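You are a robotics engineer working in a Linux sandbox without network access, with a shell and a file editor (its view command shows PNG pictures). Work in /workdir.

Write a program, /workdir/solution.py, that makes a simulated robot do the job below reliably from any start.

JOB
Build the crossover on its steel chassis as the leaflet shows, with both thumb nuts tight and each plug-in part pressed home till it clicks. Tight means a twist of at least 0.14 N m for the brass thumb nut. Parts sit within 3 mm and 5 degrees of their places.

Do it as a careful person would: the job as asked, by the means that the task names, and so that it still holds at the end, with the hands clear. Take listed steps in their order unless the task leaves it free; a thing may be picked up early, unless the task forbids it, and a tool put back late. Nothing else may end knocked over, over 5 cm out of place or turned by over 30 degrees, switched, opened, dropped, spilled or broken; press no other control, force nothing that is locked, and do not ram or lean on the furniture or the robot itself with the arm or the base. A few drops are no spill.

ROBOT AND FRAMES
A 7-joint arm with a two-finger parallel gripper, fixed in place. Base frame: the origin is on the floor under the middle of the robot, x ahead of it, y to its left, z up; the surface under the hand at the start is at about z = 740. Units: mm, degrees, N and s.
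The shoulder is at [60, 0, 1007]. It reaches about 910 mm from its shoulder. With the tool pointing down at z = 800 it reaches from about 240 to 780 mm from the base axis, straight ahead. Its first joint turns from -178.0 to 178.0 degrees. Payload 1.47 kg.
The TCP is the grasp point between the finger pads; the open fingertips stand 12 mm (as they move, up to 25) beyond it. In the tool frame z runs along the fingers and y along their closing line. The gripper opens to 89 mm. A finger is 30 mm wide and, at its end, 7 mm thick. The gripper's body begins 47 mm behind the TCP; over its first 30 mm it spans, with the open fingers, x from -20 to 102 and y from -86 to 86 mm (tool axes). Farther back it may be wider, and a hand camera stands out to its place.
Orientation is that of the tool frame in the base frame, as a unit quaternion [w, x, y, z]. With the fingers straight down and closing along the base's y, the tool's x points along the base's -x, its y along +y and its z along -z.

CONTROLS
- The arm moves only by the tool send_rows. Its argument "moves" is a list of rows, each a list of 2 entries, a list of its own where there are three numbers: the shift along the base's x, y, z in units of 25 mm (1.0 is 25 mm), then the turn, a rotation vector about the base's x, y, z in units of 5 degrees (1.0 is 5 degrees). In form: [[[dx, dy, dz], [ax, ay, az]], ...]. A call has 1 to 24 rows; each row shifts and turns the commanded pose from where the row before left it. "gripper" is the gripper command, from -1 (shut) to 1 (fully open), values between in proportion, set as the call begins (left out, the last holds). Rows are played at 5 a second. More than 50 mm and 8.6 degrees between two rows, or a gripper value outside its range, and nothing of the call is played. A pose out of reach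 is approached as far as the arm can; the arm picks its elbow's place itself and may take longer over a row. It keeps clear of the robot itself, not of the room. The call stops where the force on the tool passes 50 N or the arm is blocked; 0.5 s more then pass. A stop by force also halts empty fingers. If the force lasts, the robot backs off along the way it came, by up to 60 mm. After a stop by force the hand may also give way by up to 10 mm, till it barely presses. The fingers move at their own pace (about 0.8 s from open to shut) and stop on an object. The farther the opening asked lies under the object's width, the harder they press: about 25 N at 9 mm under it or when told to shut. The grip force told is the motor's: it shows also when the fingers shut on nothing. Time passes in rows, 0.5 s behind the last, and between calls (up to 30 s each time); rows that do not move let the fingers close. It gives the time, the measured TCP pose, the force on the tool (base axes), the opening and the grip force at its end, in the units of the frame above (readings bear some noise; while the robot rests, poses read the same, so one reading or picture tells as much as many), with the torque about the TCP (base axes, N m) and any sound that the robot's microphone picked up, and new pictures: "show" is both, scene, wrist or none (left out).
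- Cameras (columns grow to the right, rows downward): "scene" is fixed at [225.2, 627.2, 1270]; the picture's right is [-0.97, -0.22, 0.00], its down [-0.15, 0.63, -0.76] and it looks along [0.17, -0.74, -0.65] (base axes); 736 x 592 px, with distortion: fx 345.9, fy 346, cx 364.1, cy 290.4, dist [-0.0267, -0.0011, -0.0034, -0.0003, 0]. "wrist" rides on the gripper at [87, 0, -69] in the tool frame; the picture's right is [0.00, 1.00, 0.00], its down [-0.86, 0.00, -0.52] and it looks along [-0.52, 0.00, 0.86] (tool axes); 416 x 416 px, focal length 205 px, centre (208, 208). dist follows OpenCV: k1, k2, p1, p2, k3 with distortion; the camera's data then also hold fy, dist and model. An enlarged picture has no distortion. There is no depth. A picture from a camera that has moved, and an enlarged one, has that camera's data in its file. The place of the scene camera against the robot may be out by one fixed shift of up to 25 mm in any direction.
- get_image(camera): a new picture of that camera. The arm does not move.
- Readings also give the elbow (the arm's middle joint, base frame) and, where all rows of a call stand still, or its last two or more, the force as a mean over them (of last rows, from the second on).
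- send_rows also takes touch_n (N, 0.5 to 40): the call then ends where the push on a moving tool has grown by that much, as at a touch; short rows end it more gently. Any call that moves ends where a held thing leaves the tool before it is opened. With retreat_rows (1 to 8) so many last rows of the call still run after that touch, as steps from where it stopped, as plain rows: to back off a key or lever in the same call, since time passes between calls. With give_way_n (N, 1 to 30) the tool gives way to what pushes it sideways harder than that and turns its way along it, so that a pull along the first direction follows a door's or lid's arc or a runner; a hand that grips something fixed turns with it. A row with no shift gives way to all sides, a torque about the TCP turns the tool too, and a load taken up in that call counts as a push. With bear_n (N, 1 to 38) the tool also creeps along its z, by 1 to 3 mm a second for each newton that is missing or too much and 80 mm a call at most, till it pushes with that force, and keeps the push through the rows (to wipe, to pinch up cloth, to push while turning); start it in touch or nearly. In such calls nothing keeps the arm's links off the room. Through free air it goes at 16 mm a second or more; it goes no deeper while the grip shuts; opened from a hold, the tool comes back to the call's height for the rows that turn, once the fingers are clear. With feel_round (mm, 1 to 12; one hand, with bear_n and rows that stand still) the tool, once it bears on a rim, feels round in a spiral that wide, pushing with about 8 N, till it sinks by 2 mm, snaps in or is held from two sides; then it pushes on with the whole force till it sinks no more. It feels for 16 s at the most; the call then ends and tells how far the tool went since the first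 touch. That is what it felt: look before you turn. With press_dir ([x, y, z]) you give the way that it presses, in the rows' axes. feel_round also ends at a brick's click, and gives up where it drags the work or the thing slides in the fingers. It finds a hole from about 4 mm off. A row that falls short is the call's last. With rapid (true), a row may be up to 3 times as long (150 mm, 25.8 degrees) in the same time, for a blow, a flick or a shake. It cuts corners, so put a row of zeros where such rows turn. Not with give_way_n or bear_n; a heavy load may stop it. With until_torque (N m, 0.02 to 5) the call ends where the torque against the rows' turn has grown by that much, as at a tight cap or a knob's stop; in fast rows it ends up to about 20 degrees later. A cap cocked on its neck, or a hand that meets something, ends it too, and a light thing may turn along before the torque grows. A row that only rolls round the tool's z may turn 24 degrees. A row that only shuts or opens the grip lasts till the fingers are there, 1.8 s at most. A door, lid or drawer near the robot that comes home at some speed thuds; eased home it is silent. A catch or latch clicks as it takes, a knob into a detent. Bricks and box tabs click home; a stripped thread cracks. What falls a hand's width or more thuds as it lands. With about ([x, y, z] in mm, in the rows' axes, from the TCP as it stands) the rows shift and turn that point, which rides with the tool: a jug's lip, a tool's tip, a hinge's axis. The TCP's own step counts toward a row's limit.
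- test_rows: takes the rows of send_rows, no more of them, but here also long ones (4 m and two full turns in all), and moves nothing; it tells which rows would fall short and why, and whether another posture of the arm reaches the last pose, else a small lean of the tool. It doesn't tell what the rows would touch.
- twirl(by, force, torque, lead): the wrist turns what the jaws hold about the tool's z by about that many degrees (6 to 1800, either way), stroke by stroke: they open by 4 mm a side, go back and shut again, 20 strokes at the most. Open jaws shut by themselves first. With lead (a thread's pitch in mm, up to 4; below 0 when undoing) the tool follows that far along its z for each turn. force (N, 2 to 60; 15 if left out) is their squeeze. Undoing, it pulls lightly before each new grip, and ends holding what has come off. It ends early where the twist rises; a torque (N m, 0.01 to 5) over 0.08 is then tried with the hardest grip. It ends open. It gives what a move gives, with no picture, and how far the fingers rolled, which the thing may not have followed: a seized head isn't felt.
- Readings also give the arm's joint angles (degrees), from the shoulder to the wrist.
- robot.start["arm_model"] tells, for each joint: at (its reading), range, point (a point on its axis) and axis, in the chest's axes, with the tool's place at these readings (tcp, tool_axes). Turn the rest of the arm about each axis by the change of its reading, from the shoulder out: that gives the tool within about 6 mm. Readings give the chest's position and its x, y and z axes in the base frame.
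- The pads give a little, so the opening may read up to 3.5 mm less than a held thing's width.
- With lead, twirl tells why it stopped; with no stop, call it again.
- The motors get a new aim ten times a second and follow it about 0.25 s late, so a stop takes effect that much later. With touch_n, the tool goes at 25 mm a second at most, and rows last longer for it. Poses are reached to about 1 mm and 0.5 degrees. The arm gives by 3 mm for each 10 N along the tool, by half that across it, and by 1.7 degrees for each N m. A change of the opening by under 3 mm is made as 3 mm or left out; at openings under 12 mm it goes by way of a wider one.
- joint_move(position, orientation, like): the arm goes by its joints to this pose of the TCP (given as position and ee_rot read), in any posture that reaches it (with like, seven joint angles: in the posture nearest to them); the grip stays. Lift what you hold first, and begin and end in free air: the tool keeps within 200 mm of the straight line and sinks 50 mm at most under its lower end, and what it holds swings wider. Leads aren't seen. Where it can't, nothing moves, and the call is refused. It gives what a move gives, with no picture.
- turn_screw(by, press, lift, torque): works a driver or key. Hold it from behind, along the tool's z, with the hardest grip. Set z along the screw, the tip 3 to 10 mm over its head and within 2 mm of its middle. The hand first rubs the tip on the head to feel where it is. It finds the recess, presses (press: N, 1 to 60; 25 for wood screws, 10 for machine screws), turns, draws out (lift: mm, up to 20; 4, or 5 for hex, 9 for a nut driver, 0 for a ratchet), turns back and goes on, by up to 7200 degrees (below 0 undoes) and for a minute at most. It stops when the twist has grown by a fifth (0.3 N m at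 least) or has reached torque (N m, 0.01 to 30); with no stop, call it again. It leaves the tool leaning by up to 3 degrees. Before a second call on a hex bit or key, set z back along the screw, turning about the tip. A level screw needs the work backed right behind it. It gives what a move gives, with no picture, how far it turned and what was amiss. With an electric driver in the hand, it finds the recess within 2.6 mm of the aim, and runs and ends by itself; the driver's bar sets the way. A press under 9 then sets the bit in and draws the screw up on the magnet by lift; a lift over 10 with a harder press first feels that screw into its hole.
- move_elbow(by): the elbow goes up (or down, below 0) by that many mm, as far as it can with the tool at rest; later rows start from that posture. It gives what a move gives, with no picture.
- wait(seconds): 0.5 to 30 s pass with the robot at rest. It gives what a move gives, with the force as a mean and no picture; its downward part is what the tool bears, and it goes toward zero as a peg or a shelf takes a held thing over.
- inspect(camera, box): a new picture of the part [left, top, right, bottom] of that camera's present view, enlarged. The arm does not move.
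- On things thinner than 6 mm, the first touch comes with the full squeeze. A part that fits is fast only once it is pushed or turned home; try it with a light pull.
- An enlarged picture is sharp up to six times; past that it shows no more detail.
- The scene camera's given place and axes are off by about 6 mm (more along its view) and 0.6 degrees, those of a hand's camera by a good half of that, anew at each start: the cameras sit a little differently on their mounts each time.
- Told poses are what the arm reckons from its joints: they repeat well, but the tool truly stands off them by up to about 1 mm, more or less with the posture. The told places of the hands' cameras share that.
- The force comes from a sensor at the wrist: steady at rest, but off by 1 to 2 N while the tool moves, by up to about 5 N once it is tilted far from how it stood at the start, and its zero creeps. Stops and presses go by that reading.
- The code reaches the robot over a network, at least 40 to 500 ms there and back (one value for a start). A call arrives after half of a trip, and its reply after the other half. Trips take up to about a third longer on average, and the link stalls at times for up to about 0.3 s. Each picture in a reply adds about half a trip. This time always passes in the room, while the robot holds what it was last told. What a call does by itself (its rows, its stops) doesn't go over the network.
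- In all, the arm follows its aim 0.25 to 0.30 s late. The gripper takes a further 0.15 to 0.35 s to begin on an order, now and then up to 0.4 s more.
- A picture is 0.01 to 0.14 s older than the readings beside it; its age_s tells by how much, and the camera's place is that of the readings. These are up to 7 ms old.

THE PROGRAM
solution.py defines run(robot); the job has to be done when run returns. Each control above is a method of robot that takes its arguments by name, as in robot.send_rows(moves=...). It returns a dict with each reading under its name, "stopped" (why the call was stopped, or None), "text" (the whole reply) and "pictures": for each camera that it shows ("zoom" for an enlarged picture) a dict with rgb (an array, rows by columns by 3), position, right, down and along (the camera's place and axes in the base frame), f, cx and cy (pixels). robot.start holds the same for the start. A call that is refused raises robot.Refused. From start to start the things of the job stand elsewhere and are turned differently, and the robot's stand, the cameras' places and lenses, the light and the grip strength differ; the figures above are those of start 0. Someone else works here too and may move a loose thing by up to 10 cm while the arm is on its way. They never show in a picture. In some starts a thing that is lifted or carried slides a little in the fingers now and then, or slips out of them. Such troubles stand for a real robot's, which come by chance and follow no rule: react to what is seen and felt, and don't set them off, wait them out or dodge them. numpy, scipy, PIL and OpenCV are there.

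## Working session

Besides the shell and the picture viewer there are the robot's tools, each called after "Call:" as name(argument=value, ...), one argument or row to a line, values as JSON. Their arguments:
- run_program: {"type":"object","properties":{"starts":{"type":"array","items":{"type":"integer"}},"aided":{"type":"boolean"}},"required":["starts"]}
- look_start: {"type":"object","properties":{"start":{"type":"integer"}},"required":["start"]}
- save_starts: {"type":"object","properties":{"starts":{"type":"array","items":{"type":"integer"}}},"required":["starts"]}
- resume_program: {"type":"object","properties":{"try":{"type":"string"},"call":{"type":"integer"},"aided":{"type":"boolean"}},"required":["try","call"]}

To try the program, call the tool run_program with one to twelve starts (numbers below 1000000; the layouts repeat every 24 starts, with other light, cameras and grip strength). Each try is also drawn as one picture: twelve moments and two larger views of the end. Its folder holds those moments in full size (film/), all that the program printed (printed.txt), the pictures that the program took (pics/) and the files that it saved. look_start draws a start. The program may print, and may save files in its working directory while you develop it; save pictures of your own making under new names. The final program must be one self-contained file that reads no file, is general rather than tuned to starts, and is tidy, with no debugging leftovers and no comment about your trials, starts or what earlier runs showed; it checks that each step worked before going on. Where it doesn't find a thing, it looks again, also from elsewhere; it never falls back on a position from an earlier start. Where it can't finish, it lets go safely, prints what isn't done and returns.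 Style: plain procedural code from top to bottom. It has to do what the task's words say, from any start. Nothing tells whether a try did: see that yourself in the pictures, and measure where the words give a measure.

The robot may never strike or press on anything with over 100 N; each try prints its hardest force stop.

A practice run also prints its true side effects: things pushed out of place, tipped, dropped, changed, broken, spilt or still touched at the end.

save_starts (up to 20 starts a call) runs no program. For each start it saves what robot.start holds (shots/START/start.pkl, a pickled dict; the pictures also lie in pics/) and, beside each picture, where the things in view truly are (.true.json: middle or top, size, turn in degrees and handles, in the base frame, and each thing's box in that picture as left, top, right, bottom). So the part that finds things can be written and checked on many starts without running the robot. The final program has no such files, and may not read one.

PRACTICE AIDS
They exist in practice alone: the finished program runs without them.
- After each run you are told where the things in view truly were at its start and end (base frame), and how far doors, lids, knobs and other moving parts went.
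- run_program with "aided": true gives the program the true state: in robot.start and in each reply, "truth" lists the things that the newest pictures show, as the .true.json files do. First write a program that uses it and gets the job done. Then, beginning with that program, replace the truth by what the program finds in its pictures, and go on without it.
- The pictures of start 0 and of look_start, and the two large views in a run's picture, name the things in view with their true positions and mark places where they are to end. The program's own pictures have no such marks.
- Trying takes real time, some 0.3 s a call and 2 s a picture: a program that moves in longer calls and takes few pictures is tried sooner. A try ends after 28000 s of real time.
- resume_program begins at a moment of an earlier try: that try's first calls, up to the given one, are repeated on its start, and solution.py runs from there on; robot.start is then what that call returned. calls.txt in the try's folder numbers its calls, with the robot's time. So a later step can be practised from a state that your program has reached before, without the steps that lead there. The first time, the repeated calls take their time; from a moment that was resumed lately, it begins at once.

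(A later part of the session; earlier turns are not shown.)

Call:
run_program(
  starts=[136,137,138,139,144,145,148,149,150,153],
)

```text
start 136: the program ran to its end; ended at 1692 s after 887 calls; force stops 0; side effects: none; picture: runs/025_start136/film.png
truly, at the start (base frame, mm): crossover chassis middle [693.0, 70.0, 770.0], turned -90.0 degrees; nylon spacer middle [537.0, 306.0, 746.0], turned 12.0 degrees; nylon spacer middle [544.0, 219.0, 746.0], turned 110.0 degrees; circuit board middle [527.0, 376.0, 769.0], turned -16.0 degrees; large copper coil middle [740.0, -135.0, 760.0], turned -90.0 degrees; small copper coil middle [761.0, -300.0, 757.0], turned -83.0 degrees; brass thumb nut middle [793.0, -253.0, 750.0], turned -5.0 degrees; brass thumb nut middle [612.0, -349.0, 746.0], turned -16.0 degrees; can capacitor middle [638.0, -95.0, 761.0], turned 36.0 degrees; can capacitor middle [656.0, -190.0, 758.0], turned 5.0 degrees; film capacitor middle [532.0, -254.0, 754.0], turned 29.0 degrees; film capacitor middle [635.0, -149.0, 755.0], turned -122.0 degrees; ceramic resistor middle [614.0, -290.0, 754.0], turned 111.0 degrees; ceramic resistor middle [568.0, -169.0, 754.0], turned 45.0 degrees; terminal plug middle [675.0, -283.0, 756.0], turned -148.0 degrees; component board middle [665.0, -210.0, 744.0], turned -90.0 degrees
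truly, at the end (base frame, mm): crossover chassis middle [642.0, 66.0, 770.0], turned -91.0 degrees; circuit board middle [642.0, 67.0, 775.0], turned -91.0 degrees; large copper coil middle [668.0, 137.0, 779.0], turned 179.0 degrees; small copper coil middle [618.0, -8.0, 777.0], turned 7.0 degrees; brass thumb nut middle [619.0, -8.0, 793.0], turned -101.0 degrees; brass thumb nut middle [668.0, 136.0, 798.0], turned -125.0 degrees; can capacitor middle [685.0, 36.0, 787.0], turned -131.0 degrees; can capacitor middle [681.0, -8.0, 783.0], turned -151.0 degrees; film capacitor middle [687.0, 82.0, 781.0], turned -91.0 degrees; film capacitor middle [597.0, 44.0, 779.0], turned 89.0 degrees; ceramic resistor middle [619.0, 139.0, 777.0], turned -91.0 degrees; ceramic resistor middle [588.0, 136.0, 777.0], turned -91.0 degrees; terminal plug middle [597.0, 88.0, 778.0], turned -92.0 degrees; circuit board rest middle [665.0, 360.0, 750.0], turned -90.0 degrees; crossover leaflet middle [923.0, 142.0, 873.0], turned -97.0 degrees; component board middle [665.0, -210.0, 744.0], turned -90.0 degrees
Setback: the fingers did not close on the terminal plug as they should.
Setback: the terminal plug is not where it was.
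The crossover is built.

start 137: the program ran to its end; ended at 1028 s after 582 calls; force stops 0; side effects: none; picture: runs/025_start137/film.png
truly, at the start (base frame, mm): crossover chassis middle [629.0, 184.0, 770.0], turned 11.0 degrees; nylon spacer middle [499.0, 396.0, 746.0], turned -169.0 degrees; nylon spacer middle [569.0, 585.0, 754.0], turned 135.0 degrees; nylon spacer middle [535.0, 358.0, 746.0], turned -92.0 degrees; circuit board middle [672.0, 422.0, 772.0], turned -162.0 degrees; large copper coil middle [674.0, -14.0, 760.0], turned -116.0 degrees; small copper coil middle [740.0, -115.0, 757.0], turned -90.0 degrees; brass thumb nut middle [795.0, -220.0, 748.0], turned -102.0 degrees; brass thumb nut middle [569.0, -239.0, 748.0], turned -148.0 degrees; can capacitor middle [775.0, -54.0, 761.0], turned 3.0 degrees; can capacitor middle [522.0, -114.0, 750.0], turned -83.0 degrees; film capacitor middle [525.0, -159.0, 753.0], turned -175.0 degrees; film capacitor middle [676.0, -97.0, 755.0], turned -105.0 degrees; ceramic resistor middle [546.0, -64.0, 754.0], turned 173.0 degrees; ceramic resistor middle [631.0, -172.0, 754.0], turned -93.0 degrees; terminal plug middle [668.0, -141.0, 756.0], turned -140.0 degrees
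truly, at the end (base frame, mm): crossover chassis middle [596.0, 177.0, 770.0], turned 17.0 degrees; circuit board middle [596.0, 177.0, 775.0], turned 17.0 degrees; large copper coil middle [522.0, 181.0, 779.0], turned -115.0 degrees; small copper coil middle [674.0, 178.0, 777.0], turned -57.0 degrees; brass thumb nut middle [827.0, -222.0, 746.0], turned -61.0 degrees; brass thumb nut middle [522.0, 181.0, 798.0], turned -68.0 degrees; can capacitor middle [777.0, -54.0, 761.0], turned -7.0 degrees; can capacitor middle [522.0, -114.0, 750.0], turned -83.0 degrees; film capacitor middle [525.0, -159.0, 753.0], turned -175.0 degrees; film capacitor middle [676.0, -97.0, 755.0], turned -105.0 degrees; ceramic resistor middle [546.0, -64.0, 754.0], turned 173.0 degrees; ceramic resistor middle [631.0, -172.0, 754.0], turned -93.0 degrees; terminal plug middle [668.0, -141.0, 756.0], turned -140.0 degrees; component board middle [665.0, -110.0, 744.0], turned -90.0 degrees; teal t-shirt middle [731.0, -381.0, 788.0], its own corners (two of the hem, then the upper outer ends) [[723.0, -288.0, 747.0], [750.0, -392.0, 746.0], [602.0, -301.0, 756.0], [790.0, -312.0, 745.0]], the middle of its top edge [699.0, -492.0, 749.0], 12% lying open; crossover leaflet middle [947.0, 178.0, 873.0], turned -86.0 degrees
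Setback: the fingers did not close on the spacer as they should.
Setback: the spacer is not where it was.
practice topple [4.5 9.9 0.00]
Setback: the nut has slipped out.
Setback: a move was cut short: stopped in row 4: the held thing left the tool; the commanded pose is now the measured one.
Setback: a swing was cut short: the held thing left the tool; the commanded pose is now the measured one.
Setback: a move was cut short: stopped in row 4: the held thing left the tool; the commanded pose is now the measured one.
Setback: the nut cannot be gripped where it lies.
Setback: the nut cannot be gripped where it lies.
Setback: the nut cannot be gripped where it lies.
Setback: the nut cannot be gripped where it lies.
Setback: that may not be the nut.
Setback: the nut cannot be gripped where it lies.
Setback: the nut cannot be gripped where it lies.
Setback: the nut cannot be gripped where it lies.
Setback: the nut cannot be gripped where it lies.
Not done: nut, blue can, black can, yellow capacitor, red capacitor, white resistor, grey resistor, terminal plug

start 138: the program ran to its end; ended at 1658 s after 762 calls; force stops 0; side effects: none; picture: runs/025_start138/film.png
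truly, at the start (base frame, mm): crossover chassis middle [599.0, 219.0, 770.0], turned 166.0 degrees; nylon spacer middle [481.0, 636.0, 746.0], turned 99.0 degrees; nylon spacer middle [549.0, 414.0, 754.0], turned -40.0 degrees; circuit board middle [507.0, 476.0, 768.0], turned 32.0 degrees; large copper coil middle [760.0, 4.0, 760.0], turned 28.0 degrees; small copper coil middle [741.0, -90.0, 757.0], turned 91.0 degrees; brass thumb nut middle [757.0, -192.0, 751.0], turned 180.0 degrees; brass thumb nut middle [658.0, -197.0, 746.0], turned 21.0 degrees; can capacitor middle [692.0, 33.0, 761.0], turned 41.0 degrees; can capacitor middle [608.0, -122.0, 758.0], turned -28.0 degrees; film capacitor middle [660.0, -95.0, 762.0], turned -90.0 degrees; film capacitor middle [551.0, -81.0, 755.0], turned 81.0 degrees; ceramic resistor middle [612.0, -21.0, 754.0], turned 25.0 degrees; ceramic resistor middle [528.0, -26.0, 746.0], turned -113.0 degrees; terminal plug middle [551.0, -135.0, 756.0], turned 153.0 degrees; blue shorts middle [453.0, -343.0, 830.0], its own corners (two of the hem, then the upper outer ends) [[473.0, -299.0, 807.0], [324.0, -316.0, 765.0], [343.0, -412.0, 773.0], [486.0, -419.0, 764.0]], the middle of its top edge [385.0, -355.0, 780.0], 18% lying open
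truly, at the end (base frame, mm): crossover chassis middle [567.0, 219.0, 770.0], turned 172.0 degrees; circuit board middle [567.0, 219.0, 775.0], turned 172.0 degrees; large copper coil middle [632.0, 185.0, 779.0], turned 170.0 degrees; small copper coil middle [497.0, 252.0, 777.0], turned 82.0 degrees; brass thumb nut middle [496.0, 252.0, 793.0], turned -100.0 degrees; brass thumb nut middle [633.0, 184.0, 798.0], turned -81.0 degrees; can capacitor middle [531.0, 180.0, 787.0], turned -91.0 degrees; can capacitor middle [488.0, 190.0, 783.0], turned 100.0 degrees; film capacitor middle [576.0, 172.0, 781.0], turned -8.0 degrees; film capacitor middle [550.0, 267.0, 779.0], turned -9.0 degrees; ceramic resistor middle [642.0, 232.0, 777.0], turned 172.0 degrees; ceramic resistor middle [643.0, 263.0, 777.0], turned -9.0 degrees; terminal plug middle [594.0, 261.0, 778.0], turned -8.0 degrees; circuit board rest middle [665.0, 510.0, 750.0], turned -90.0 degrees; crossover leaflet middle [912.0, 258.0, 873.0], turned -91.0 degrees; component board middle [665.0, -60.0, 744.0], turned -90.0 degrees
The crossover is built.

start 139: the program ran to its end; ended at 1935 s after 875 calls; force stops 0; side effects: none; picture: runs/025_start139/film.png
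truly, at the start (base frame, mm): crossover chassis middle [762.0, 161.0, 770.0], turned 97.0 degrees; nylon spacer middle [529.0, 549.0, 746.0], turned 106.0 degrees; nylon spacer middle [517.0, 420.0, 746.0], turned -70.0 degrees; nylon spacer middle [693.0, 322.0, 749.0], turned -105.0 degrees; nylon spacer middle [592.0, 319.0, 746.0], turned -157.0 degrees; circuit board middle [656.0, 466.0, 769.0], turned 92.0 degrees; large copper coil middle [774.0, -45.0, 760.0], turned -96.0 degrees; small copper coil middle [841.0, -132.0, 756.0], turned 68.0 degrees; brass thumb nut middle [843.0, -219.0, 750.0], turned 52.0 degrees; brass thumb nut middle [688.0, -226.0, 754.0], turned 123.0 degrees; can capacitor middle [720.0, -30.0, 768.0], turned -90.0 degrees; can capacitor middle [517.0, -113.0, 750.0], turned 175.0 degrees; film capacitor middle [577.0, -172.0, 749.0], turned 87.0 degrees; film capacitor middle [697.0, -184.0, 755.0], turned -175.0 degrees; ceramic resistor middle [648.0, -59.0, 754.0], turned 51.0 degrees; ceramic resistor middle [706.0, -146.0, 754.0], turned 157.0 degrees
truly, at the end (base frame, mm): crossover chassis middle [639.0, 163.0, 770.0], turned 86.0 degrees; nylon spacer middle [572.0, 63.0, 757.0], turned 8.0 degrees; circuit board middle [640.0, 164.0, 775.0], turned 86.0 degrees; large copper coil middle [610.0, 96.0, 779.0], turned -43.0 degrees; small copper coil middle [666.0, 237.0, 777.0], turned -22.0 degrees; brass thumb nut middle [666.0, 237.0, 793.0], turned 99.0 degrees; brass thumb nut middle [609.0, 95.0, 798.0], turned 138.0 degrees; can capacitor middle [598.0, 197.0, 787.0], turned -63.0 degrees; can capacitor middle [605.0, 240.0, 783.0], turned -31.0 degrees; film capacitor middle [594.0, 151.0, 781.0], turned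 87.0 degrees; film capacitor middle [686.0, 185.0, 779.0], turned -94.0 degrees; ceramic resistor middle [659.0, 90.0, 777.0], turned 86.0 degrees; ceramic resistor middle [690.0, 92.0, 777.0], turned 86.0 degrees; terminal plug middle [683.0, 141.0, 778.0], turned 86.0 degrees; component board middle [715.0, -110.0, 744.0], turned -90.0 degrees; crossover leaflet middle [995.0, 117.0, 873.0], turned -92.0 degrees
The crossover is built.

start 144: the program ran to its end; ended at 1541 s after 810 calls; force stops 0; side effects: none; picture: runs/025_start144/film.png
truly, at the start (base frame, mm): crossover chassis middle [601.0, 127.0, 770.0], turned 11.0 degrees; nylon spacer middle [696.0, 490.0, 754.0], turned -7.0 degrees; nylon spacer middle [528.0, 266.0, 746.0], turned -168.0 degrees; circuit board middle [523.0, 414.0, 765.0], turned 16.0 degrees; large copper coil middle [766.0, -64.0, 760.0], turned 43.0 degrees; small copper coil middle [798.0, -175.0, 754.0], turned -166.0 degrees; brass thumb nut middle [724.0, -177.0, 754.0], turned 160.0 degrees; brass thumb nut middle [651.0, -292.0, 746.0], turned -123.0 degrees; can capacitor middle [584.0, 22.0, 753.0], turned -55.0 degrees; can capacitor middle [668.0, -243.0, 758.0], turned 76.0 degrees; film capacitor middle [594.0, -236.0, 757.0], turned 30.0 degrees; film capacitor middle [677.0, -146.0, 755.0], turned -161.0 degrees; ceramic resistor middle [574.0, -128.0, 754.0], turned -45.0 degrees; ceramic resistor middle [531.0, -216.0, 746.0], turned 102.0 degrees; terminal plug middle [571.0, -188.0, 756.0], turned -156.0 degrees; blue shorts middle [453.0, -443.0, 830.0], its own corners (two of the hem, then the upper outer ends) [[473.0, -399.0, 807.0], [324.0, -417.0, 765.0], [343.0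, -512.0, 773.0], [486.0, -519.0, 764.0]], the middle of its top edge [385.0, -455.0, 780.0], 18% lying open
truly, at the end (base frame, mm): crossover chassis middle [601.0, 127.0, 770.0], turned 11.0 degrees; circuit board middle [601.0, 127.0, 775.0], turned 12.0 degrees; large copper coil middle [528.0, 138.0, 779.0], turned 59.0 degrees; small copper coil middle [678.0, 121.0, 777.0], turned -139.0 degrees; brass thumb nut middle [527.0, 138.0, 798.0], turned 144.0 degrees; brass thumb nut middle [678.0, 120.0, 793.0], turned 143.0 degrees; can capacitor middle [621.0, 176.0, 787.0], turned -134.0 degrees; can capacitor middle [665.0, 182.0, 783.0], turned 114.0 degrees; film capacitor middle [576.0, 168.0, 781.0], turned 12.0 degrees; film capacitor middle [634.0, 88.0, 779.0], turned -168.0 degrees; ceramic resistor middle [535.0, 89.0, 777.0], turned 12.0 degrees; ceramic resistor middle [546.0, 60.0, 777.0], turned 12.0 degrees; terminal plug middle [591.0, 79.0, 778.0], turned 12.0 degrees; component board middle [665.0, -160.0, 744.0], turned -90.0 degrees; crossover leaflet middle [937.0, 120.0, 873.0], turned -89.0 degrees; circuit board rest middle [665.0, 410.0, 750.0], turned -90.0 degrees
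Setback: the white resistor is no longer there.
Setback: the white resistor is not where it was.
The crossover is built.

start 145: the program ran to its end; ended at 1848 s after 1021 calls; force stops 0; side effects: none; picture: runs/025_start145/film.png
truly, at the start (base frame, mm): crossover chassis middle [715.0, 170.0, 770.0], turned -90.0 degrees; nylon spacer middle [508.0, 558.0, 746.0], turned 96.0 degrees; nylon spacer middle [624.0, 321.0, 746.0], turned -64.0 degrees; circuit board middle [565.0, 402.0, 768.0], turned -172.0 degrees; large copper coil middle [820.0, -10.0, 760.0], turned 50.0 degrees; small copper coil middle [719.0, -3.0, 757.0], turned -80.0 degrees; brass thumb nut middle [786.0, -183.0, 754.0], turned 85.0 degrees; brass thumb nut middle [691.0, -239.0, 748.0], turned 5.0 degrees; can capacitor middle [762.0, -259.0, 753.0], turned -100.0 degrees; can capacitor middle [582.0, -144.0, 754.0], turned -149.0 degrees; film capacitor middle [728.0, -97.0, 757.0], turned 144.0 degrees; film capacitor middle [677.0, -101.0, 755.0], turned -74.0 degrees; ceramic resistor middle [576.0, -59.0, 751.0], turned -27.0 degrees; ceramic resistor middle [733.0, -192.0, 754.0], turned -18.0 degrees; terminal plug middle [670.0, -171.0, 756.0], turned 90.0 degrees
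truly, at the end (base frame, mm): crossover chassis middle [639.0, 164.0, 770.0], turned -82.0 degrees; circuit board middle [639.0, 164.0, 775.0], turned -82.0 degrees; large copper coil middle [654.0, 237.0, 779.0], turned 33.0 degrees; small copper coil middle [629.0, 86.0, 777.0], turned 5.0 degrees; brass thumb nut middle [628.0, 86.0, 793.0], turned 75.0 degrees; brass thumb nut middle [654.0, 237.0, 798.0], turned -103.0 degrees; can capacitor middle [687.0, 141.0, 787.0], turned -138.0 degrees; can capacitor middle [689.0, 97.0, 783.0], turned -137.0 degrees; film capacitor middle [681.0, 187.0, 781.0], turned -82.0 degrees; film capacitor middle [598.0, 134.0, 779.0], turned 98.0 degrees; ceramic resistor middle [605.0, 232.0, 777.0], turned -82.0 degrees; ceramic resistor middle [575.0, 224.0, 777.0], turned -82.0 degrees; terminal plug middle [592.0, 178.0, 778.0], turned -82.0 degrees; circuit board rest middle [715.0, 460.0, 750.0], turned -90.0 degrees; component board middle [715.0, -110.0, 744.0], turned -90.0 degrees; crossover leaflet middle [991.0, 78.0, 873.0], turned -88.0 degrees
Setback: a swing was cut short: the held thing left the tool; the commanded pose is now the measured one.
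Setback: a move was cut short: stopped in row 3: the held thing left the tool; the commanded pose is now the measured one.
Setback: a move was cut short: stopped in row 1: the held thing left the tool; the commanded pose is now the measured one.
Setback: a move was cut short: stopped in row 2: the held thing left the tool; the commanded pose is now the measured one.
Setback: a move was cut short: stopped in row 4: the held thing left the tool; the commanded pose is now the measured one.
Setback: a move was cut short: stopped in row 4: the held thing left the tool; the commanded pose is now the measured one.
The crossover is built.

start 148: the program ran to its end; ended at 1690 s after 833 calls; force stops 0; side effects: none; picture: runs/025_start148/film.png
truly, at the start (base frame, mm): crossover chassis middle [637.0, 168.0, 770.0], turned 98.0 degrees; nylon spacer middle [513.0, 455.0, 746.0], turned -131.0 degrees; nylon spacer middle [530.0, 388.0, 746.0], turned 134.0 degrees; nylon spacer middle [564.0, 432.0, 754.0], turned 19.0 degrees; circuit board middle [627.0, 493.0, 772.0], turned -23.0 degrees; large copper coil middle [754.0, -14.0, 760.0], turned 110.0 degrees; small copper coil middle [797.0, -98.0, 754.0], turned -75.0 degrees; brass thumb nut middle [783.0, -239.0, 749.0], turned -35.0 degrees; can capacitor middle [802.0, -162.0, 757.0], turned -29.0 degrees; can capacitor middle [560.0, -196.0, 758.0], turned 53.0 degrees; film capacitor middle [630.0, -124.0, 757.0], turned -70.0 degrees; film capacitor middle [603.0, -195.0, 755.0], turned 58.0 degrees; ceramic resistor middle [566.0, -54.0, 754.0], turned 138.0 degrees; ceramic resistor middle [678.0, -129.0, 754.0], turned 78.0 degrees; terminal plug middle [549.0, -117.0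, 756.0], turned -129.0 degrees; circuit board rest middle [673.0, 455.0, 750.0], turned -92.0 degrees
truly, at the end (base frame, mm): crossover chassis middle [637.0, 168.0, 770.0], turned 98.0 degrees; circuit board middle [636.0, 167.0, 775.0], turned 99.0 degrees; large copper coil middle [622.0, 95.0, 779.0], turned 178.0 degrees; small copper coil middle [647.0, 246.0, 777.0], turned -172.0 degrees; brass thumb nut middle [622.0, 95.0, 798.0], turned 88.0 degrees; brass thumb nut middle [647.0, 246.0, 793.0], turned 54.0 degrees; can capacitor middle [588.0, 191.0, 787.0], turned 13.0 degrees; can capacitor middle [586.0, 235.0, 783.0], turned 50.0 degrees; film capacitor middle [594.0, 145.0, 781.0], turned -81.0 degrees; film capacitor middle [677.0, 198.0, 779.0], turned -82.0 degrees; ceramic resistor middle [671.0, 100.0, 777.0], turned -81.0 degrees; ceramic resistor middle [701.0, 109.0, 777.0], turned -82.0 degrees; terminal plug middle [684.0, 154.0, 778.0], turned -82.0 degrees; crossover leaflet middle [943.0, 106.0, 873.0], turned -89.0 degrees; component board middle [665.0, -110.0, 744.0], turned -90.0 degrees; circuit board rest middle [673.0, 455.0, 750.0], turned -92.0 degrees
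practice topple [4.2 -3.2 0.00]
Setback: the nut has slipped out.
The crossover is built.

start 149: the program ran to its end; ended at 1682 s after 783 calls; force stops 0; side effects: none; picture: runs/025_start149/film.png
truly, at the start (base frame, mm): crossover chassis middle [572.0, 132.0, 770.0], turned -154.0 degrees; nylon spacer middle [547.0, 454.0, 754.0], turned 26.0 degrees; nylon spacer middle [580.0, 529.0, 754.0], turned 121.0 degrees; nylon spacer middle [596.0, 298.0, 754.0], turned 53.0 degrees; nylon spacer middle [561.0, 366.0, 754.0], turned -105.0 degrees; circuit board middle [735.0, 418.0, 772.0], turned 1.0 degrees; large copper coil middle [761.0, -50.0, 760.0], turned 27.0 degrees; small copper coil middle [796.0, -169.0, 755.0], turned 30.0 degrees; brass thumb nut middle [724.0, -276.0, 754.0], turned 57.0 degrees; brass thumb nut middle [628.0, -288.0, 750.0], turned 173.0 degrees; can capacitor middle [677.0, -57.0, 761.0], turned -75.0 degrees; can capacitor middle [669.0, -217.0, 758.0], turned 45.0 degrees; film capacitor middle [527.0, -162.0, 753.0], turned 40.0 degrees; film capacitor middle [623.0, -221.0, 755.0], turned 1.0 degrees; ceramic resistor middle [529.0, -109.0, 751.0], turned -43.0 degrees; ceramic resistor middle [564.0, -213.0, 754.0], turned -144.0 degrees
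truly, at the end (base frame, mm): crossover chassis middle [572.0, 132.0, 770.0], turned -154.0 degrees; nylon spacer middle [504.0, 31.0, 757.0], turned -110.0 degrees; circuit board middle [572.0, 132.0, 775.0], turned -154.0 degrees; large copper coil middle [646.0, 140.0, 779.0], turned 23.0 degrees; small copper coil middle [495.0, 118.0, 777.0], turned 53.0 degrees; brass thumb nut middle [646.0, 141.0, 798.0], turned 80.0 degrees; brass thumb nut middle [495.0, 118.0, 793.0], turned -170.0 degrees; can capacitor middle [565.0, 79.0, 787.0], turned -136.0 degrees; can capacitor middle [524.0, 63.0, 783.0], turned 151.0 degrees; film capacitor middle [607.0, 99.0, 781.0], turned 26.0 degrees; film capacitor middle [531.0, 162.0, 779.0], turned 27.0 degrees; ceramic resistor middle [626.0, 185.0, 777.0], turned 26.0 degrees; ceramic resistor middle [609.0, 211.0, 777.0], turned 26.0 degrees; terminal plug middle [570.0, 181.0, 778.0], turned 26.0 degrees; circuit board rest middle [665.0, 410.0, 750.0], turned -90.0 degrees; crossover leaflet middle [942.0, 107.0, 873.0], turned -92.0 degrees
The crossover is built.

start 150: the program ran to its end; ended at 1128 s after 717 calls; force stops 0; side effects: none; picture: runs/025_start150/film.png
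truly, at the start (base frame, mm): crossover chassis middle [681.0, 219.0, 770.0], turned -92.0 degrees; nylon spacer middle [564.0, 327.0, 746.0], turned 53.0 degrees; circuit board middle [513.0, 496.0, 768.0], turned -130.0 degrees; large copper coil middle [740.0, 15.0, 760.0], turned -90.0 degrees; small copper coil middle [716.0, -52.0, 757.0], turned -31.0 degrees; brass thumb nut middle [775.0, -151.0, 754.0], turned -58.0 degrees; brass thumb nut middle [708.0, -114.0, 754.0], turned 65.0 degrees; can capacitor middle [670.0, 20.0, 768.0], turned -90.0 degrees; can capacitor middle [629.0, 4.0, 758.0], turned -13.0 degrees; film capacitor middle [641.0, -56.0, 757.0], turned -103.0 degrees; film capacitor middle [560.0, -4.0, 755.0], turned 130.0 degrees; ceramic resistor middle [595.0, -137.0, 754.0], turned 86.0 degrees; ceramic resistor middle [529.0, -78.0, 749.0], turned 88.0 degrees; terminal plug middle [530.0, -133.0, 748.0], turned -150.0 degrees; component board middle [665.0, -60.0, 744.0], turned -90.0 degrees
truly, at the end (base frame, mm): crossover chassis middle [606.0, 216.0, 770.0], turned -99.0 degrees; circuit board middle [606.0, 216.0, 775.0], turned -99.0 degrees; large copper coil middle [642.0, 281.0, 779.0], turned 170.0 degrees; small copper coil middle [572.0, 146.0, 777.0], turned 34.0 degrees; brass thumb nut middle [631.0, 275.0, 799.0], turned -16.0 degrees; brass thumb nut middle [420.0, 319.0, 746.0], turned 138.0 degrees; can capacitor middle [670.0, 20.0, 768.0], turned -90.0 degrees; can capacitor middle [630.0, 4.0, 758.0], turned -14.0 degrees; film capacitor middle [641.0, -56.0, 757.0], turned -103.0 degrees; film capacitor middle [560.0, -4.0, 755.0], turned 130.0 degrees; ceramic resistor middle [595.0, -137.0, 754.0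], turned 86.0 degrees; ceramic resistor middle [529.0, -78.0, 749.0], turned 88.0 degrees; terminal plug middle [530.0, -133.0, 748.0], turned -150.0 degrees; component board middle [665.0, -60.0, 744.0], turned -90.0 degrees; crossover leaflet middle [945.0, 209.0, 873.0], turned -90.0 degrees; circuit board rest middle [665.0, 510.0, 750.0], turned -90.0 degrees
practice topple [-9.5 -4.8 0.00]
Setback: the nut has slipped out.
Setback: something is in the way.
Setback: something is in the way.
Setback: a move was cut short: stopped in row 4: the force on the tool changed by as much as was asked; the commanded pose now lies on the row's line, as far along as the tool got.
Setback: a move was cut short: stopped in row 4: the force on the tool changed by as much as was asked; the commanded pose now lies on the row's line, as far along as the tool got.
Setback: that may not be the nut.
Setback: a move was cut short: stopped in row 4: the force on the tool changed by as much as was asked; the commanded pose now lies on the row's line, as far along as the tool got.
Setback: a move was cut short: stopped in row 4: the force on the tool changed by as much as was asked; the commanded pose now lies on the row's line, as far along as the tool got.
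Setback: a move was cut short: stopped in row 4: the force on the tool changed by as much as was asked; the commanded pose now lies on the row's line, as far along as the tool got.
Setback: a move was cut short: stopped in row 4: the force on the tool changed by as much as was asked; the commanded pose now lies on the row's line, as far along as the tool got.
Not done: nut, nut, blue can, black can, yellow capacitor, red capacitor, white resistor, grey resistor, terminal plug

start 153: the program ran to its end; ended at 1588 s after 812 calls; force stops 0; side effects: none; picture: runs/025_start153/film.png
truly, at the start (base frame, mm): crossover chassis middle [677.0, 132.0, 770.0], turned -93.0 degrees; nylon spacer middle [676.0, 516.0, 754.0], turned -30.0 degrees; nylon spacer middle [532.0, 533.0, 746.0], turned 53.0 degrees; nylon spacer middle [563.0, 365.0, 754.0], turned -11.0 degrees; nylon spacer middle [552.0, 243.0, 746.0], turned -10.0 degrees; circuit board middle [678.0, 385.0, 772.0], turned 7.0 degrees; large copper coil middle [701.0, -70.0, 760.0], turned -125.0 degrees; small copper coil middle [791.0, -160.0, 756.0], turned -127.0 degrees; brass thumb nut middle [714.0, -199.0, 754.0], turned -105.0 degrees; brass thumb nut middle [649.0, -275.0, 754.0], turned -15.0 degrees; can capacitor middle [783.0, -302.0, 753.0], turned -138.0 degrees; can capacitor middle [648.0, -139.0, 758.0], turned -44.0 degrees; film capacitor middle [549.0, -146.0, 757.0], turned 168.0 degrees; film capacitor middle [614.0, -212.0, 755.0], turned -15.0 degrees; ceramic resistor middle [590.0, -90.0, 757.0], turned -90.0 degrees; ceramic resistor middle [665.0, -202.0, 754.0], turned 180.0 degrees
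truly, at the end (base frame, mm): crossover chassis middle [625.0, 124.0, 770.0], turned -111.0 degrees; circuit board middle [625.0, 124.0, 775.0], turned -111.0 degrees; large copper coil middle [674.0, 181.0, 779.0], turned 124.0 degrees; small copper coil middle [577.0, 62.0, 777.0], turned -56.0 degrees; brass thumb nut middle [673.0, 181.0, 798.0], turned -90.0 degrees; brass thumb nut middle [578.0, 62.0, 793.0], turned -67.0 degrees; can capacitor middle [656.0, 81.0, 787.0], turned 89.0 degrees; can capacitor middle [636.0, 41.0, 783.0], turned -159.0 degrees; film capacitor middle [673.0, 123.0, 781.0], turned 69.0 degrees; film capacitor middle [575.0, 118.0, 779.0], turned 69.0 degrees; ceramic resistor middle [629.0, 200.0, 777.0], turned -111.0 degrees; ceramic resistor middle [598.0, 208.0, 777.0], turned -110.0 degrees; terminal plug middle [591.0, 159.0, 778.0], turned 69.0 degrees; circuit board rest middle [665.0, 410.0, 750.0], turned -90.0 degrees; crossover leaflet middle [918.0, 168.0, 873.0], turned -90.0 degrees; component board middle [665.0, -160.0, 744.0], turned -90.0 degrees
practice topple [-8.3 -7.1 0.00]
Setback: the nut has slipped out.
The crossover is built.
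```

```bash
cd /workdir && cat build.sh && wc -l src/*.py && ls runs | tail -30 && tail -60 runs/025_start137/trace.txt
```

```text
#!/bin/sh
cd /workdir; cat src/[a-z]*.py dev/log.py $1 > solution.py
  115 src/a_geom.py
  148 src/b_models.py
  175 src/c_fit.py
  290 src/d_arm.py
  232 src/e_survey.py
  290 src/f_look.py
  192 src/g_plan.py
  360 src/h_act.py
  195 src/i_job.py
 1997 total
022_start113
022_start114
022_start115
022_start120
022_start121
022_start122
022_start123
023_start124
023_start125
023_start126
023_start127
023_start128
023_start129
023_start130
023_start131
023_start132
023_start133
023_start134
023_start135
024_start126
025_start136
025_start137
025_start138
025_start139
025_start144
025_start145
025_start148
025_start149
025_start150
025_start153
* 520 plan nut [0.35 0.03 0.94] 14.9 False 40.0 7.7 20.6
521 920.0 send_rows {'moves': 1, 'gripper': -0.29} p[738.2, -154.2, 843.7] f[0.9, 0.7, 0.5] m[-0.08, 0.15, 0.0] w31.5 j[-13, 55, 1, 54, -1, 70, 0] ['mean force: [0.9, 0.68, 0.46]']
522 921.4 joint_move {} p[786.0, -211.7, 847.3] f[0.4, 0.4, 0.4] m[-0.01, 0.07, -0.05] w31.5 j[-15, 51, -1, 67, -4, 41, -4] 
523 923.4 send_rows {'moves': 7, 'touch_n': 8} p[784.7, -211.4, 816.1] f[1.0, 0.5, 1.3] m[-0.01, 0.18, -0.06] w31.5 j[-15, 54, -1, 69, -4, 37, -4] 
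* 524 hover nut 0.71 [0.17 -0.12 -0.00] pic[120]
525 926.5 send_rows {'moves': 12, 'touch_n': 4} p[800.0, -219.1, 774.6] f[0.7, 0.9, 0.9] m[-0.06, 0.14, -0.07] w31.5 j[-16, 62, 0, 60, -3, 37, -5] 
526 927.9 send_rows {'moves': 1, 'gripper': -1.0} p[800.0, -219.0, 774.6] f[0.8, 0.9, 1.0] m[-0.05, 0.13, -0.07] w22.0 j[-16, 62, 0, 60, -3, 37, -5] ['mean force: [0.7, 0.93, 0.96]']
* 526 grip nut 0.40 [-0.23 -0.61 1.03]
527 928.9 send_rows {'moves': 2} p[799.6, -219.0, 788.8] f[0.7, 0.8, 0.2] m[-0.06, 0.11, -0.07] w22.0 j[-16, 60, 0, 61, -3, 38, -5] 
528 930.5 send_rows {'moves': 4} p[800.0, -219.3, 854.6] f[0.8, 0.3, 0.6] m[0.0, 0.14, -0.05] w0.0 j[-16, 55, 0, 60, -3, 45, -5] ['stopped in row 4: the held thing left the tool; the commanded pose is now the measured one']
* 528 SETBACK a move was cut short: stopped in row 4: the held thing left the tool; the commanded pose is now the measured one
529 931.3 send_rows {'moves': 1, 'gripper': -1.0} p[800.0, -219.4, 854.5] f[0.8, 0.4, 0.7] m[0.0, 0.14, -0.05] w0.0 j[-16, 55, 0, 60, -3, 45, -5] ['mean force: [0.78, 0.45, 0.7]']
530 932.7 send_rows {'moves': 1, 'gripper': -0.77} p[800.0, -219.3, 854.5] f[0.7, 0.4, 0.7] m[0.0, 0.14, -0.05] w10.0 j[-16, 55, 0, 60, -3, 45, -5] ['mean force: [0.77, 0.43, 0.7]']
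531 933.7 send_rows {'moves': 2} p[799.3, -218.8, 893.7] f[0.4, 0.3, 0.5] m[0.01, 0.1, -0.04] w10.0 j[-16, 53, 0, 57, -3, 50, -6] 
532 935.5 send_rows {'moves': 1, 'gripper': 1.0} p[800.1, -218.9, 894.0] f[0.6, 0.4, 0.9] m[0.0, 0.13, -0.04] w88.8 j[-16, 53, 0, 57, -3, 50, -6] ['mean force: [0.61, 0.43, 0.84]']
533 937.4 joint_move {} p[559.6, -291.3, 1010.3] f[0.8, 0.9, 1.1] m[-0.09, 0.18, -0.06] w88.8 j[-33, 5, -1, 111, 20, 44, -46] 
535 938.9 send_rows {'moves': 4} p[560.2, -150.1, 1009.0] f[0.7, 1.1, 0.6] m[-0.09, 0.16, -0.07] w88.8 j[-25, -7, 6, 126, 14, 38, -28] 
537 942.2 joint_move {} p[739.7, -168.9, 844.0] f[0.6, 0.3, 0.6] m[-0.03, 0.12, 0.0] w88.8 j[-14, 57, 0, 51, 0, 72, -22] 
539 944.0 joint_move {} p[731.5, -212.5, 843.7] f[1.0, 0.8, 0.6] m[-0.1, 0.17, 0.0] w88.8 j[-17, 59, -2, 48, 1, 73, 22] 
* 540 examine nut 0.50 [827.0 -222.4 746.5] [-0.00 -0.00 -1.00] 0.57 pic[121, 122]
541 945.7 joint_move {} p[738.2, -193.0, 844.0] f[0.6, 0.1, 0.3] m[0.01, 0.1, 0.0] w88.8 j[-15, 59, -1, 47, 1, 74, 44] 
543 948.0 joint_move {} p[771.3, -133.2, 844.1] f[0.8, 0.1, 0.8] m[0.03, 0.14, -0.03] w88.8 j[-9, 48, 0, 71, -8, 48, 28] 
* 544 examine nut 0.44 [826.6 -222.1 746.6] [0.00 -0.00 -1.00] 0.51 pic[123, 124]
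* 544 SETBACK the nut cannot be gripped where it lies
545 955.5 joint_move {} p[737.7, -192.8, 843.9] f[1.2, 0.9, 1.0] m[-0.12, 0.18, 0.01] w88.8 j[-15, 59, -2, 48, 2, 73, 44] 
547 957.0 joint_move {} p[770.9, -132.1, 845.6] f[0.8, 0.2, 0.7] m[0.01, 0.13, -0.04] w88.8 j[-9, 48, -1, 71, -7, 47, 28] 
* 548 examine nut 0.46 [827.0 -222.0 746.4] [0.00 -0.00 -1.00] 0.53 pic[125, 126]
* 548 SETBACK the nut cannot be gripped where it lies
549 963.9 joint_move {} p[738.0, -193.1, 843.7] f[0.8, 0.5, 0.8] m[-0.05, 0.12, 0.01] w88.8 j[-15, 59, -3, 47, 2, 74, 44] 
551 965.4 joint_move {} p[771.8, -131.9, 845.0] f[1.1, 0.7, 0.8] m[-0.04, 0.18, -0.06] w88.8 j[-8, 48, -2, 70, -6, 48, 27] 
* 552 examine nut 0.40 [826.7 -221.8 744.9] [-0.01 0.01 -1.00] 0.46 pic[127, 128]
* 552 SETBACK the nut cannot be gripped where it lies
553 972.1 joint_move {} p[738.2, -192.5, 843.8] f[1.0, 0.9, 0.8] m[-0.11, 0.16, 0.0] w88.8 j[-15, 59, -1, 47, 1, 74, 44] 
555 973.6 joint_move {} p[770.6, -131.6, 845.1] f[0.8, 0.2, 0.8] m[0.03, 0.13, -0.03] w88.8 j[-9, 48, 0, 71, -8, 47, 28] 
* 556 examine nut 0.48 [826.6 -221.9 744.7] [-0.01 0.00 -1.00] 0.56 pic[129, 130]
* 556 SETBACK the nut cannot be gripped where it lies
* 556 SETBACK that may not be the nut
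557 981.4 joint_move {} p[559.4, -292.4, 1010.4] f[0.9, 0.7, 1.0] m[-0.06, 0.19, -0.05] w88.8 j[-33, 5, -2, 111, 20, 44, -46] 
559 983.7 send_rows {'moves': 4} p[560.9, -151.7, 1009.6] f[0.7, 0.5, 0.5] m[-0.04, 0.12, -0.03] w88.8 j[-25, -7, 6, 126, 14, 38, -29] 
561 986.8 joint_move {} p[740.4, -170.2, 843.9] f[0.8, 0.5, 0.4] m[-0.05, 0.12, 0.01] w88.8 j[-14, 58, 0, 50, 0, 72, -22] 
563 989.4 joint_move {} p[732.6, -213.8, 843.5] f[0.9, 0.7, 0.8] m[-0.07, 0.15, 0.02] w88.8 j[-17, 59, -1, 47, 1, 74, 22] 
* 564 examine nut 0.37 [826.7 -222.4 746.5] [-0.00 -0.00 -1.00] 0.43 pic[131, 132]
565 991.0 joint_move {} p[738.2, -192.0, 844.3] f[0.7, 0.7, 0.4] m[-0.09, 0.11, 0.01] w88.8 j[-16, 59, 0, 47, 0, 74, 44] 
567 992.5 joint_move {} p[771.2, -132.8, 844.5] f[1.0, 0.4, 0.4] m[-0.01, 0.15, -0.04] w88.8 j[-10, 48, 1, 71, -9, 48, 28] 
* 568 examine nut 0.48 [826.9 -222.0 746.0] [-0.00 -0.00 -1.00] 0.56 pic[133, 134]
* 568 SETBACK the nut cannot be gripped where it lies
569 999.0 joint_move {} p[738.4, -192.6, 843.5] f[0.9, 0.5, 1.0] m[-0.04, 0.15, 0.01] w88.8 j[-15, 59, -1, 48, 1, 73, 44] 
571 1001.3 joint_move {} p[771.1, -133.2, 845.3] f[1.2, 0.1, 0.9] m[0.04, 0.21, -0.04] w88.8 j[-9, 48, 0, 70, -8, 48, 28] 
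* 572 examine nut 0.50 [826.6 -222.3 746.3] [-0.01 0.00 -1.00] 0.58 pic[135, 136]
* 572 SETBACK the nut cannot be gripped where it lies
573 1008.9 joint_move {} p[737.8, -192.2, 843.6] f[1.1, 0.7, 0.2] m[-0.08, 0.18, 0.01] w88.8 j[-15, 59, -2, 48, 2, 73, 44] 
575 1011.1 joint_move {} p[770.6, -132.4, 843.5] f[1.2, 0.1, 0.5] m[0.04, 0.19, -0.04] w88.8 j[-9, 48, -1, 71, -7, 48, 28] 
* 576 examine nut 0.40 [826.7 -222.4 746.7] [0.01 -0.01 -1.00] 0.46 pic[137, 138]
* 576 SETBACK the nut cannot be gripped where it lies
577 1018.9 joint_move {} p[737.8, -193.1, 843.4] f[1.3, 0.8, 0.6] m[-0.08, 0.2, 0.0] w88.8 j[-15, 59, -3, 47, 3, 74, 44] 
579 1020.4 joint_move {} p[771.1, -132.7, 845.5] f[0.8, 0.6, 0.8] m[-0.03, 0.14, -0.05] w88.8 j[-8, 48, -2, 71, -6, 48, 27] 
* 580 examine nut 0.50 [826.5 -221.9 746.4] [-0.01 -0.00 -1.00] 0.58 pic[139, 140]
* 580 SETBACK the nut cannot be gripped where it lies
581 1027.5 send_rows {'moves': 4} p[771.2, -132.0, 925.0] f[1.3, 0.5, 0.5] m[-0.02, 0.2, -0.06] w88.8 j[-8, 44, -1, 65, -6, 58, 26] 
* 581 cpu 130.0
```

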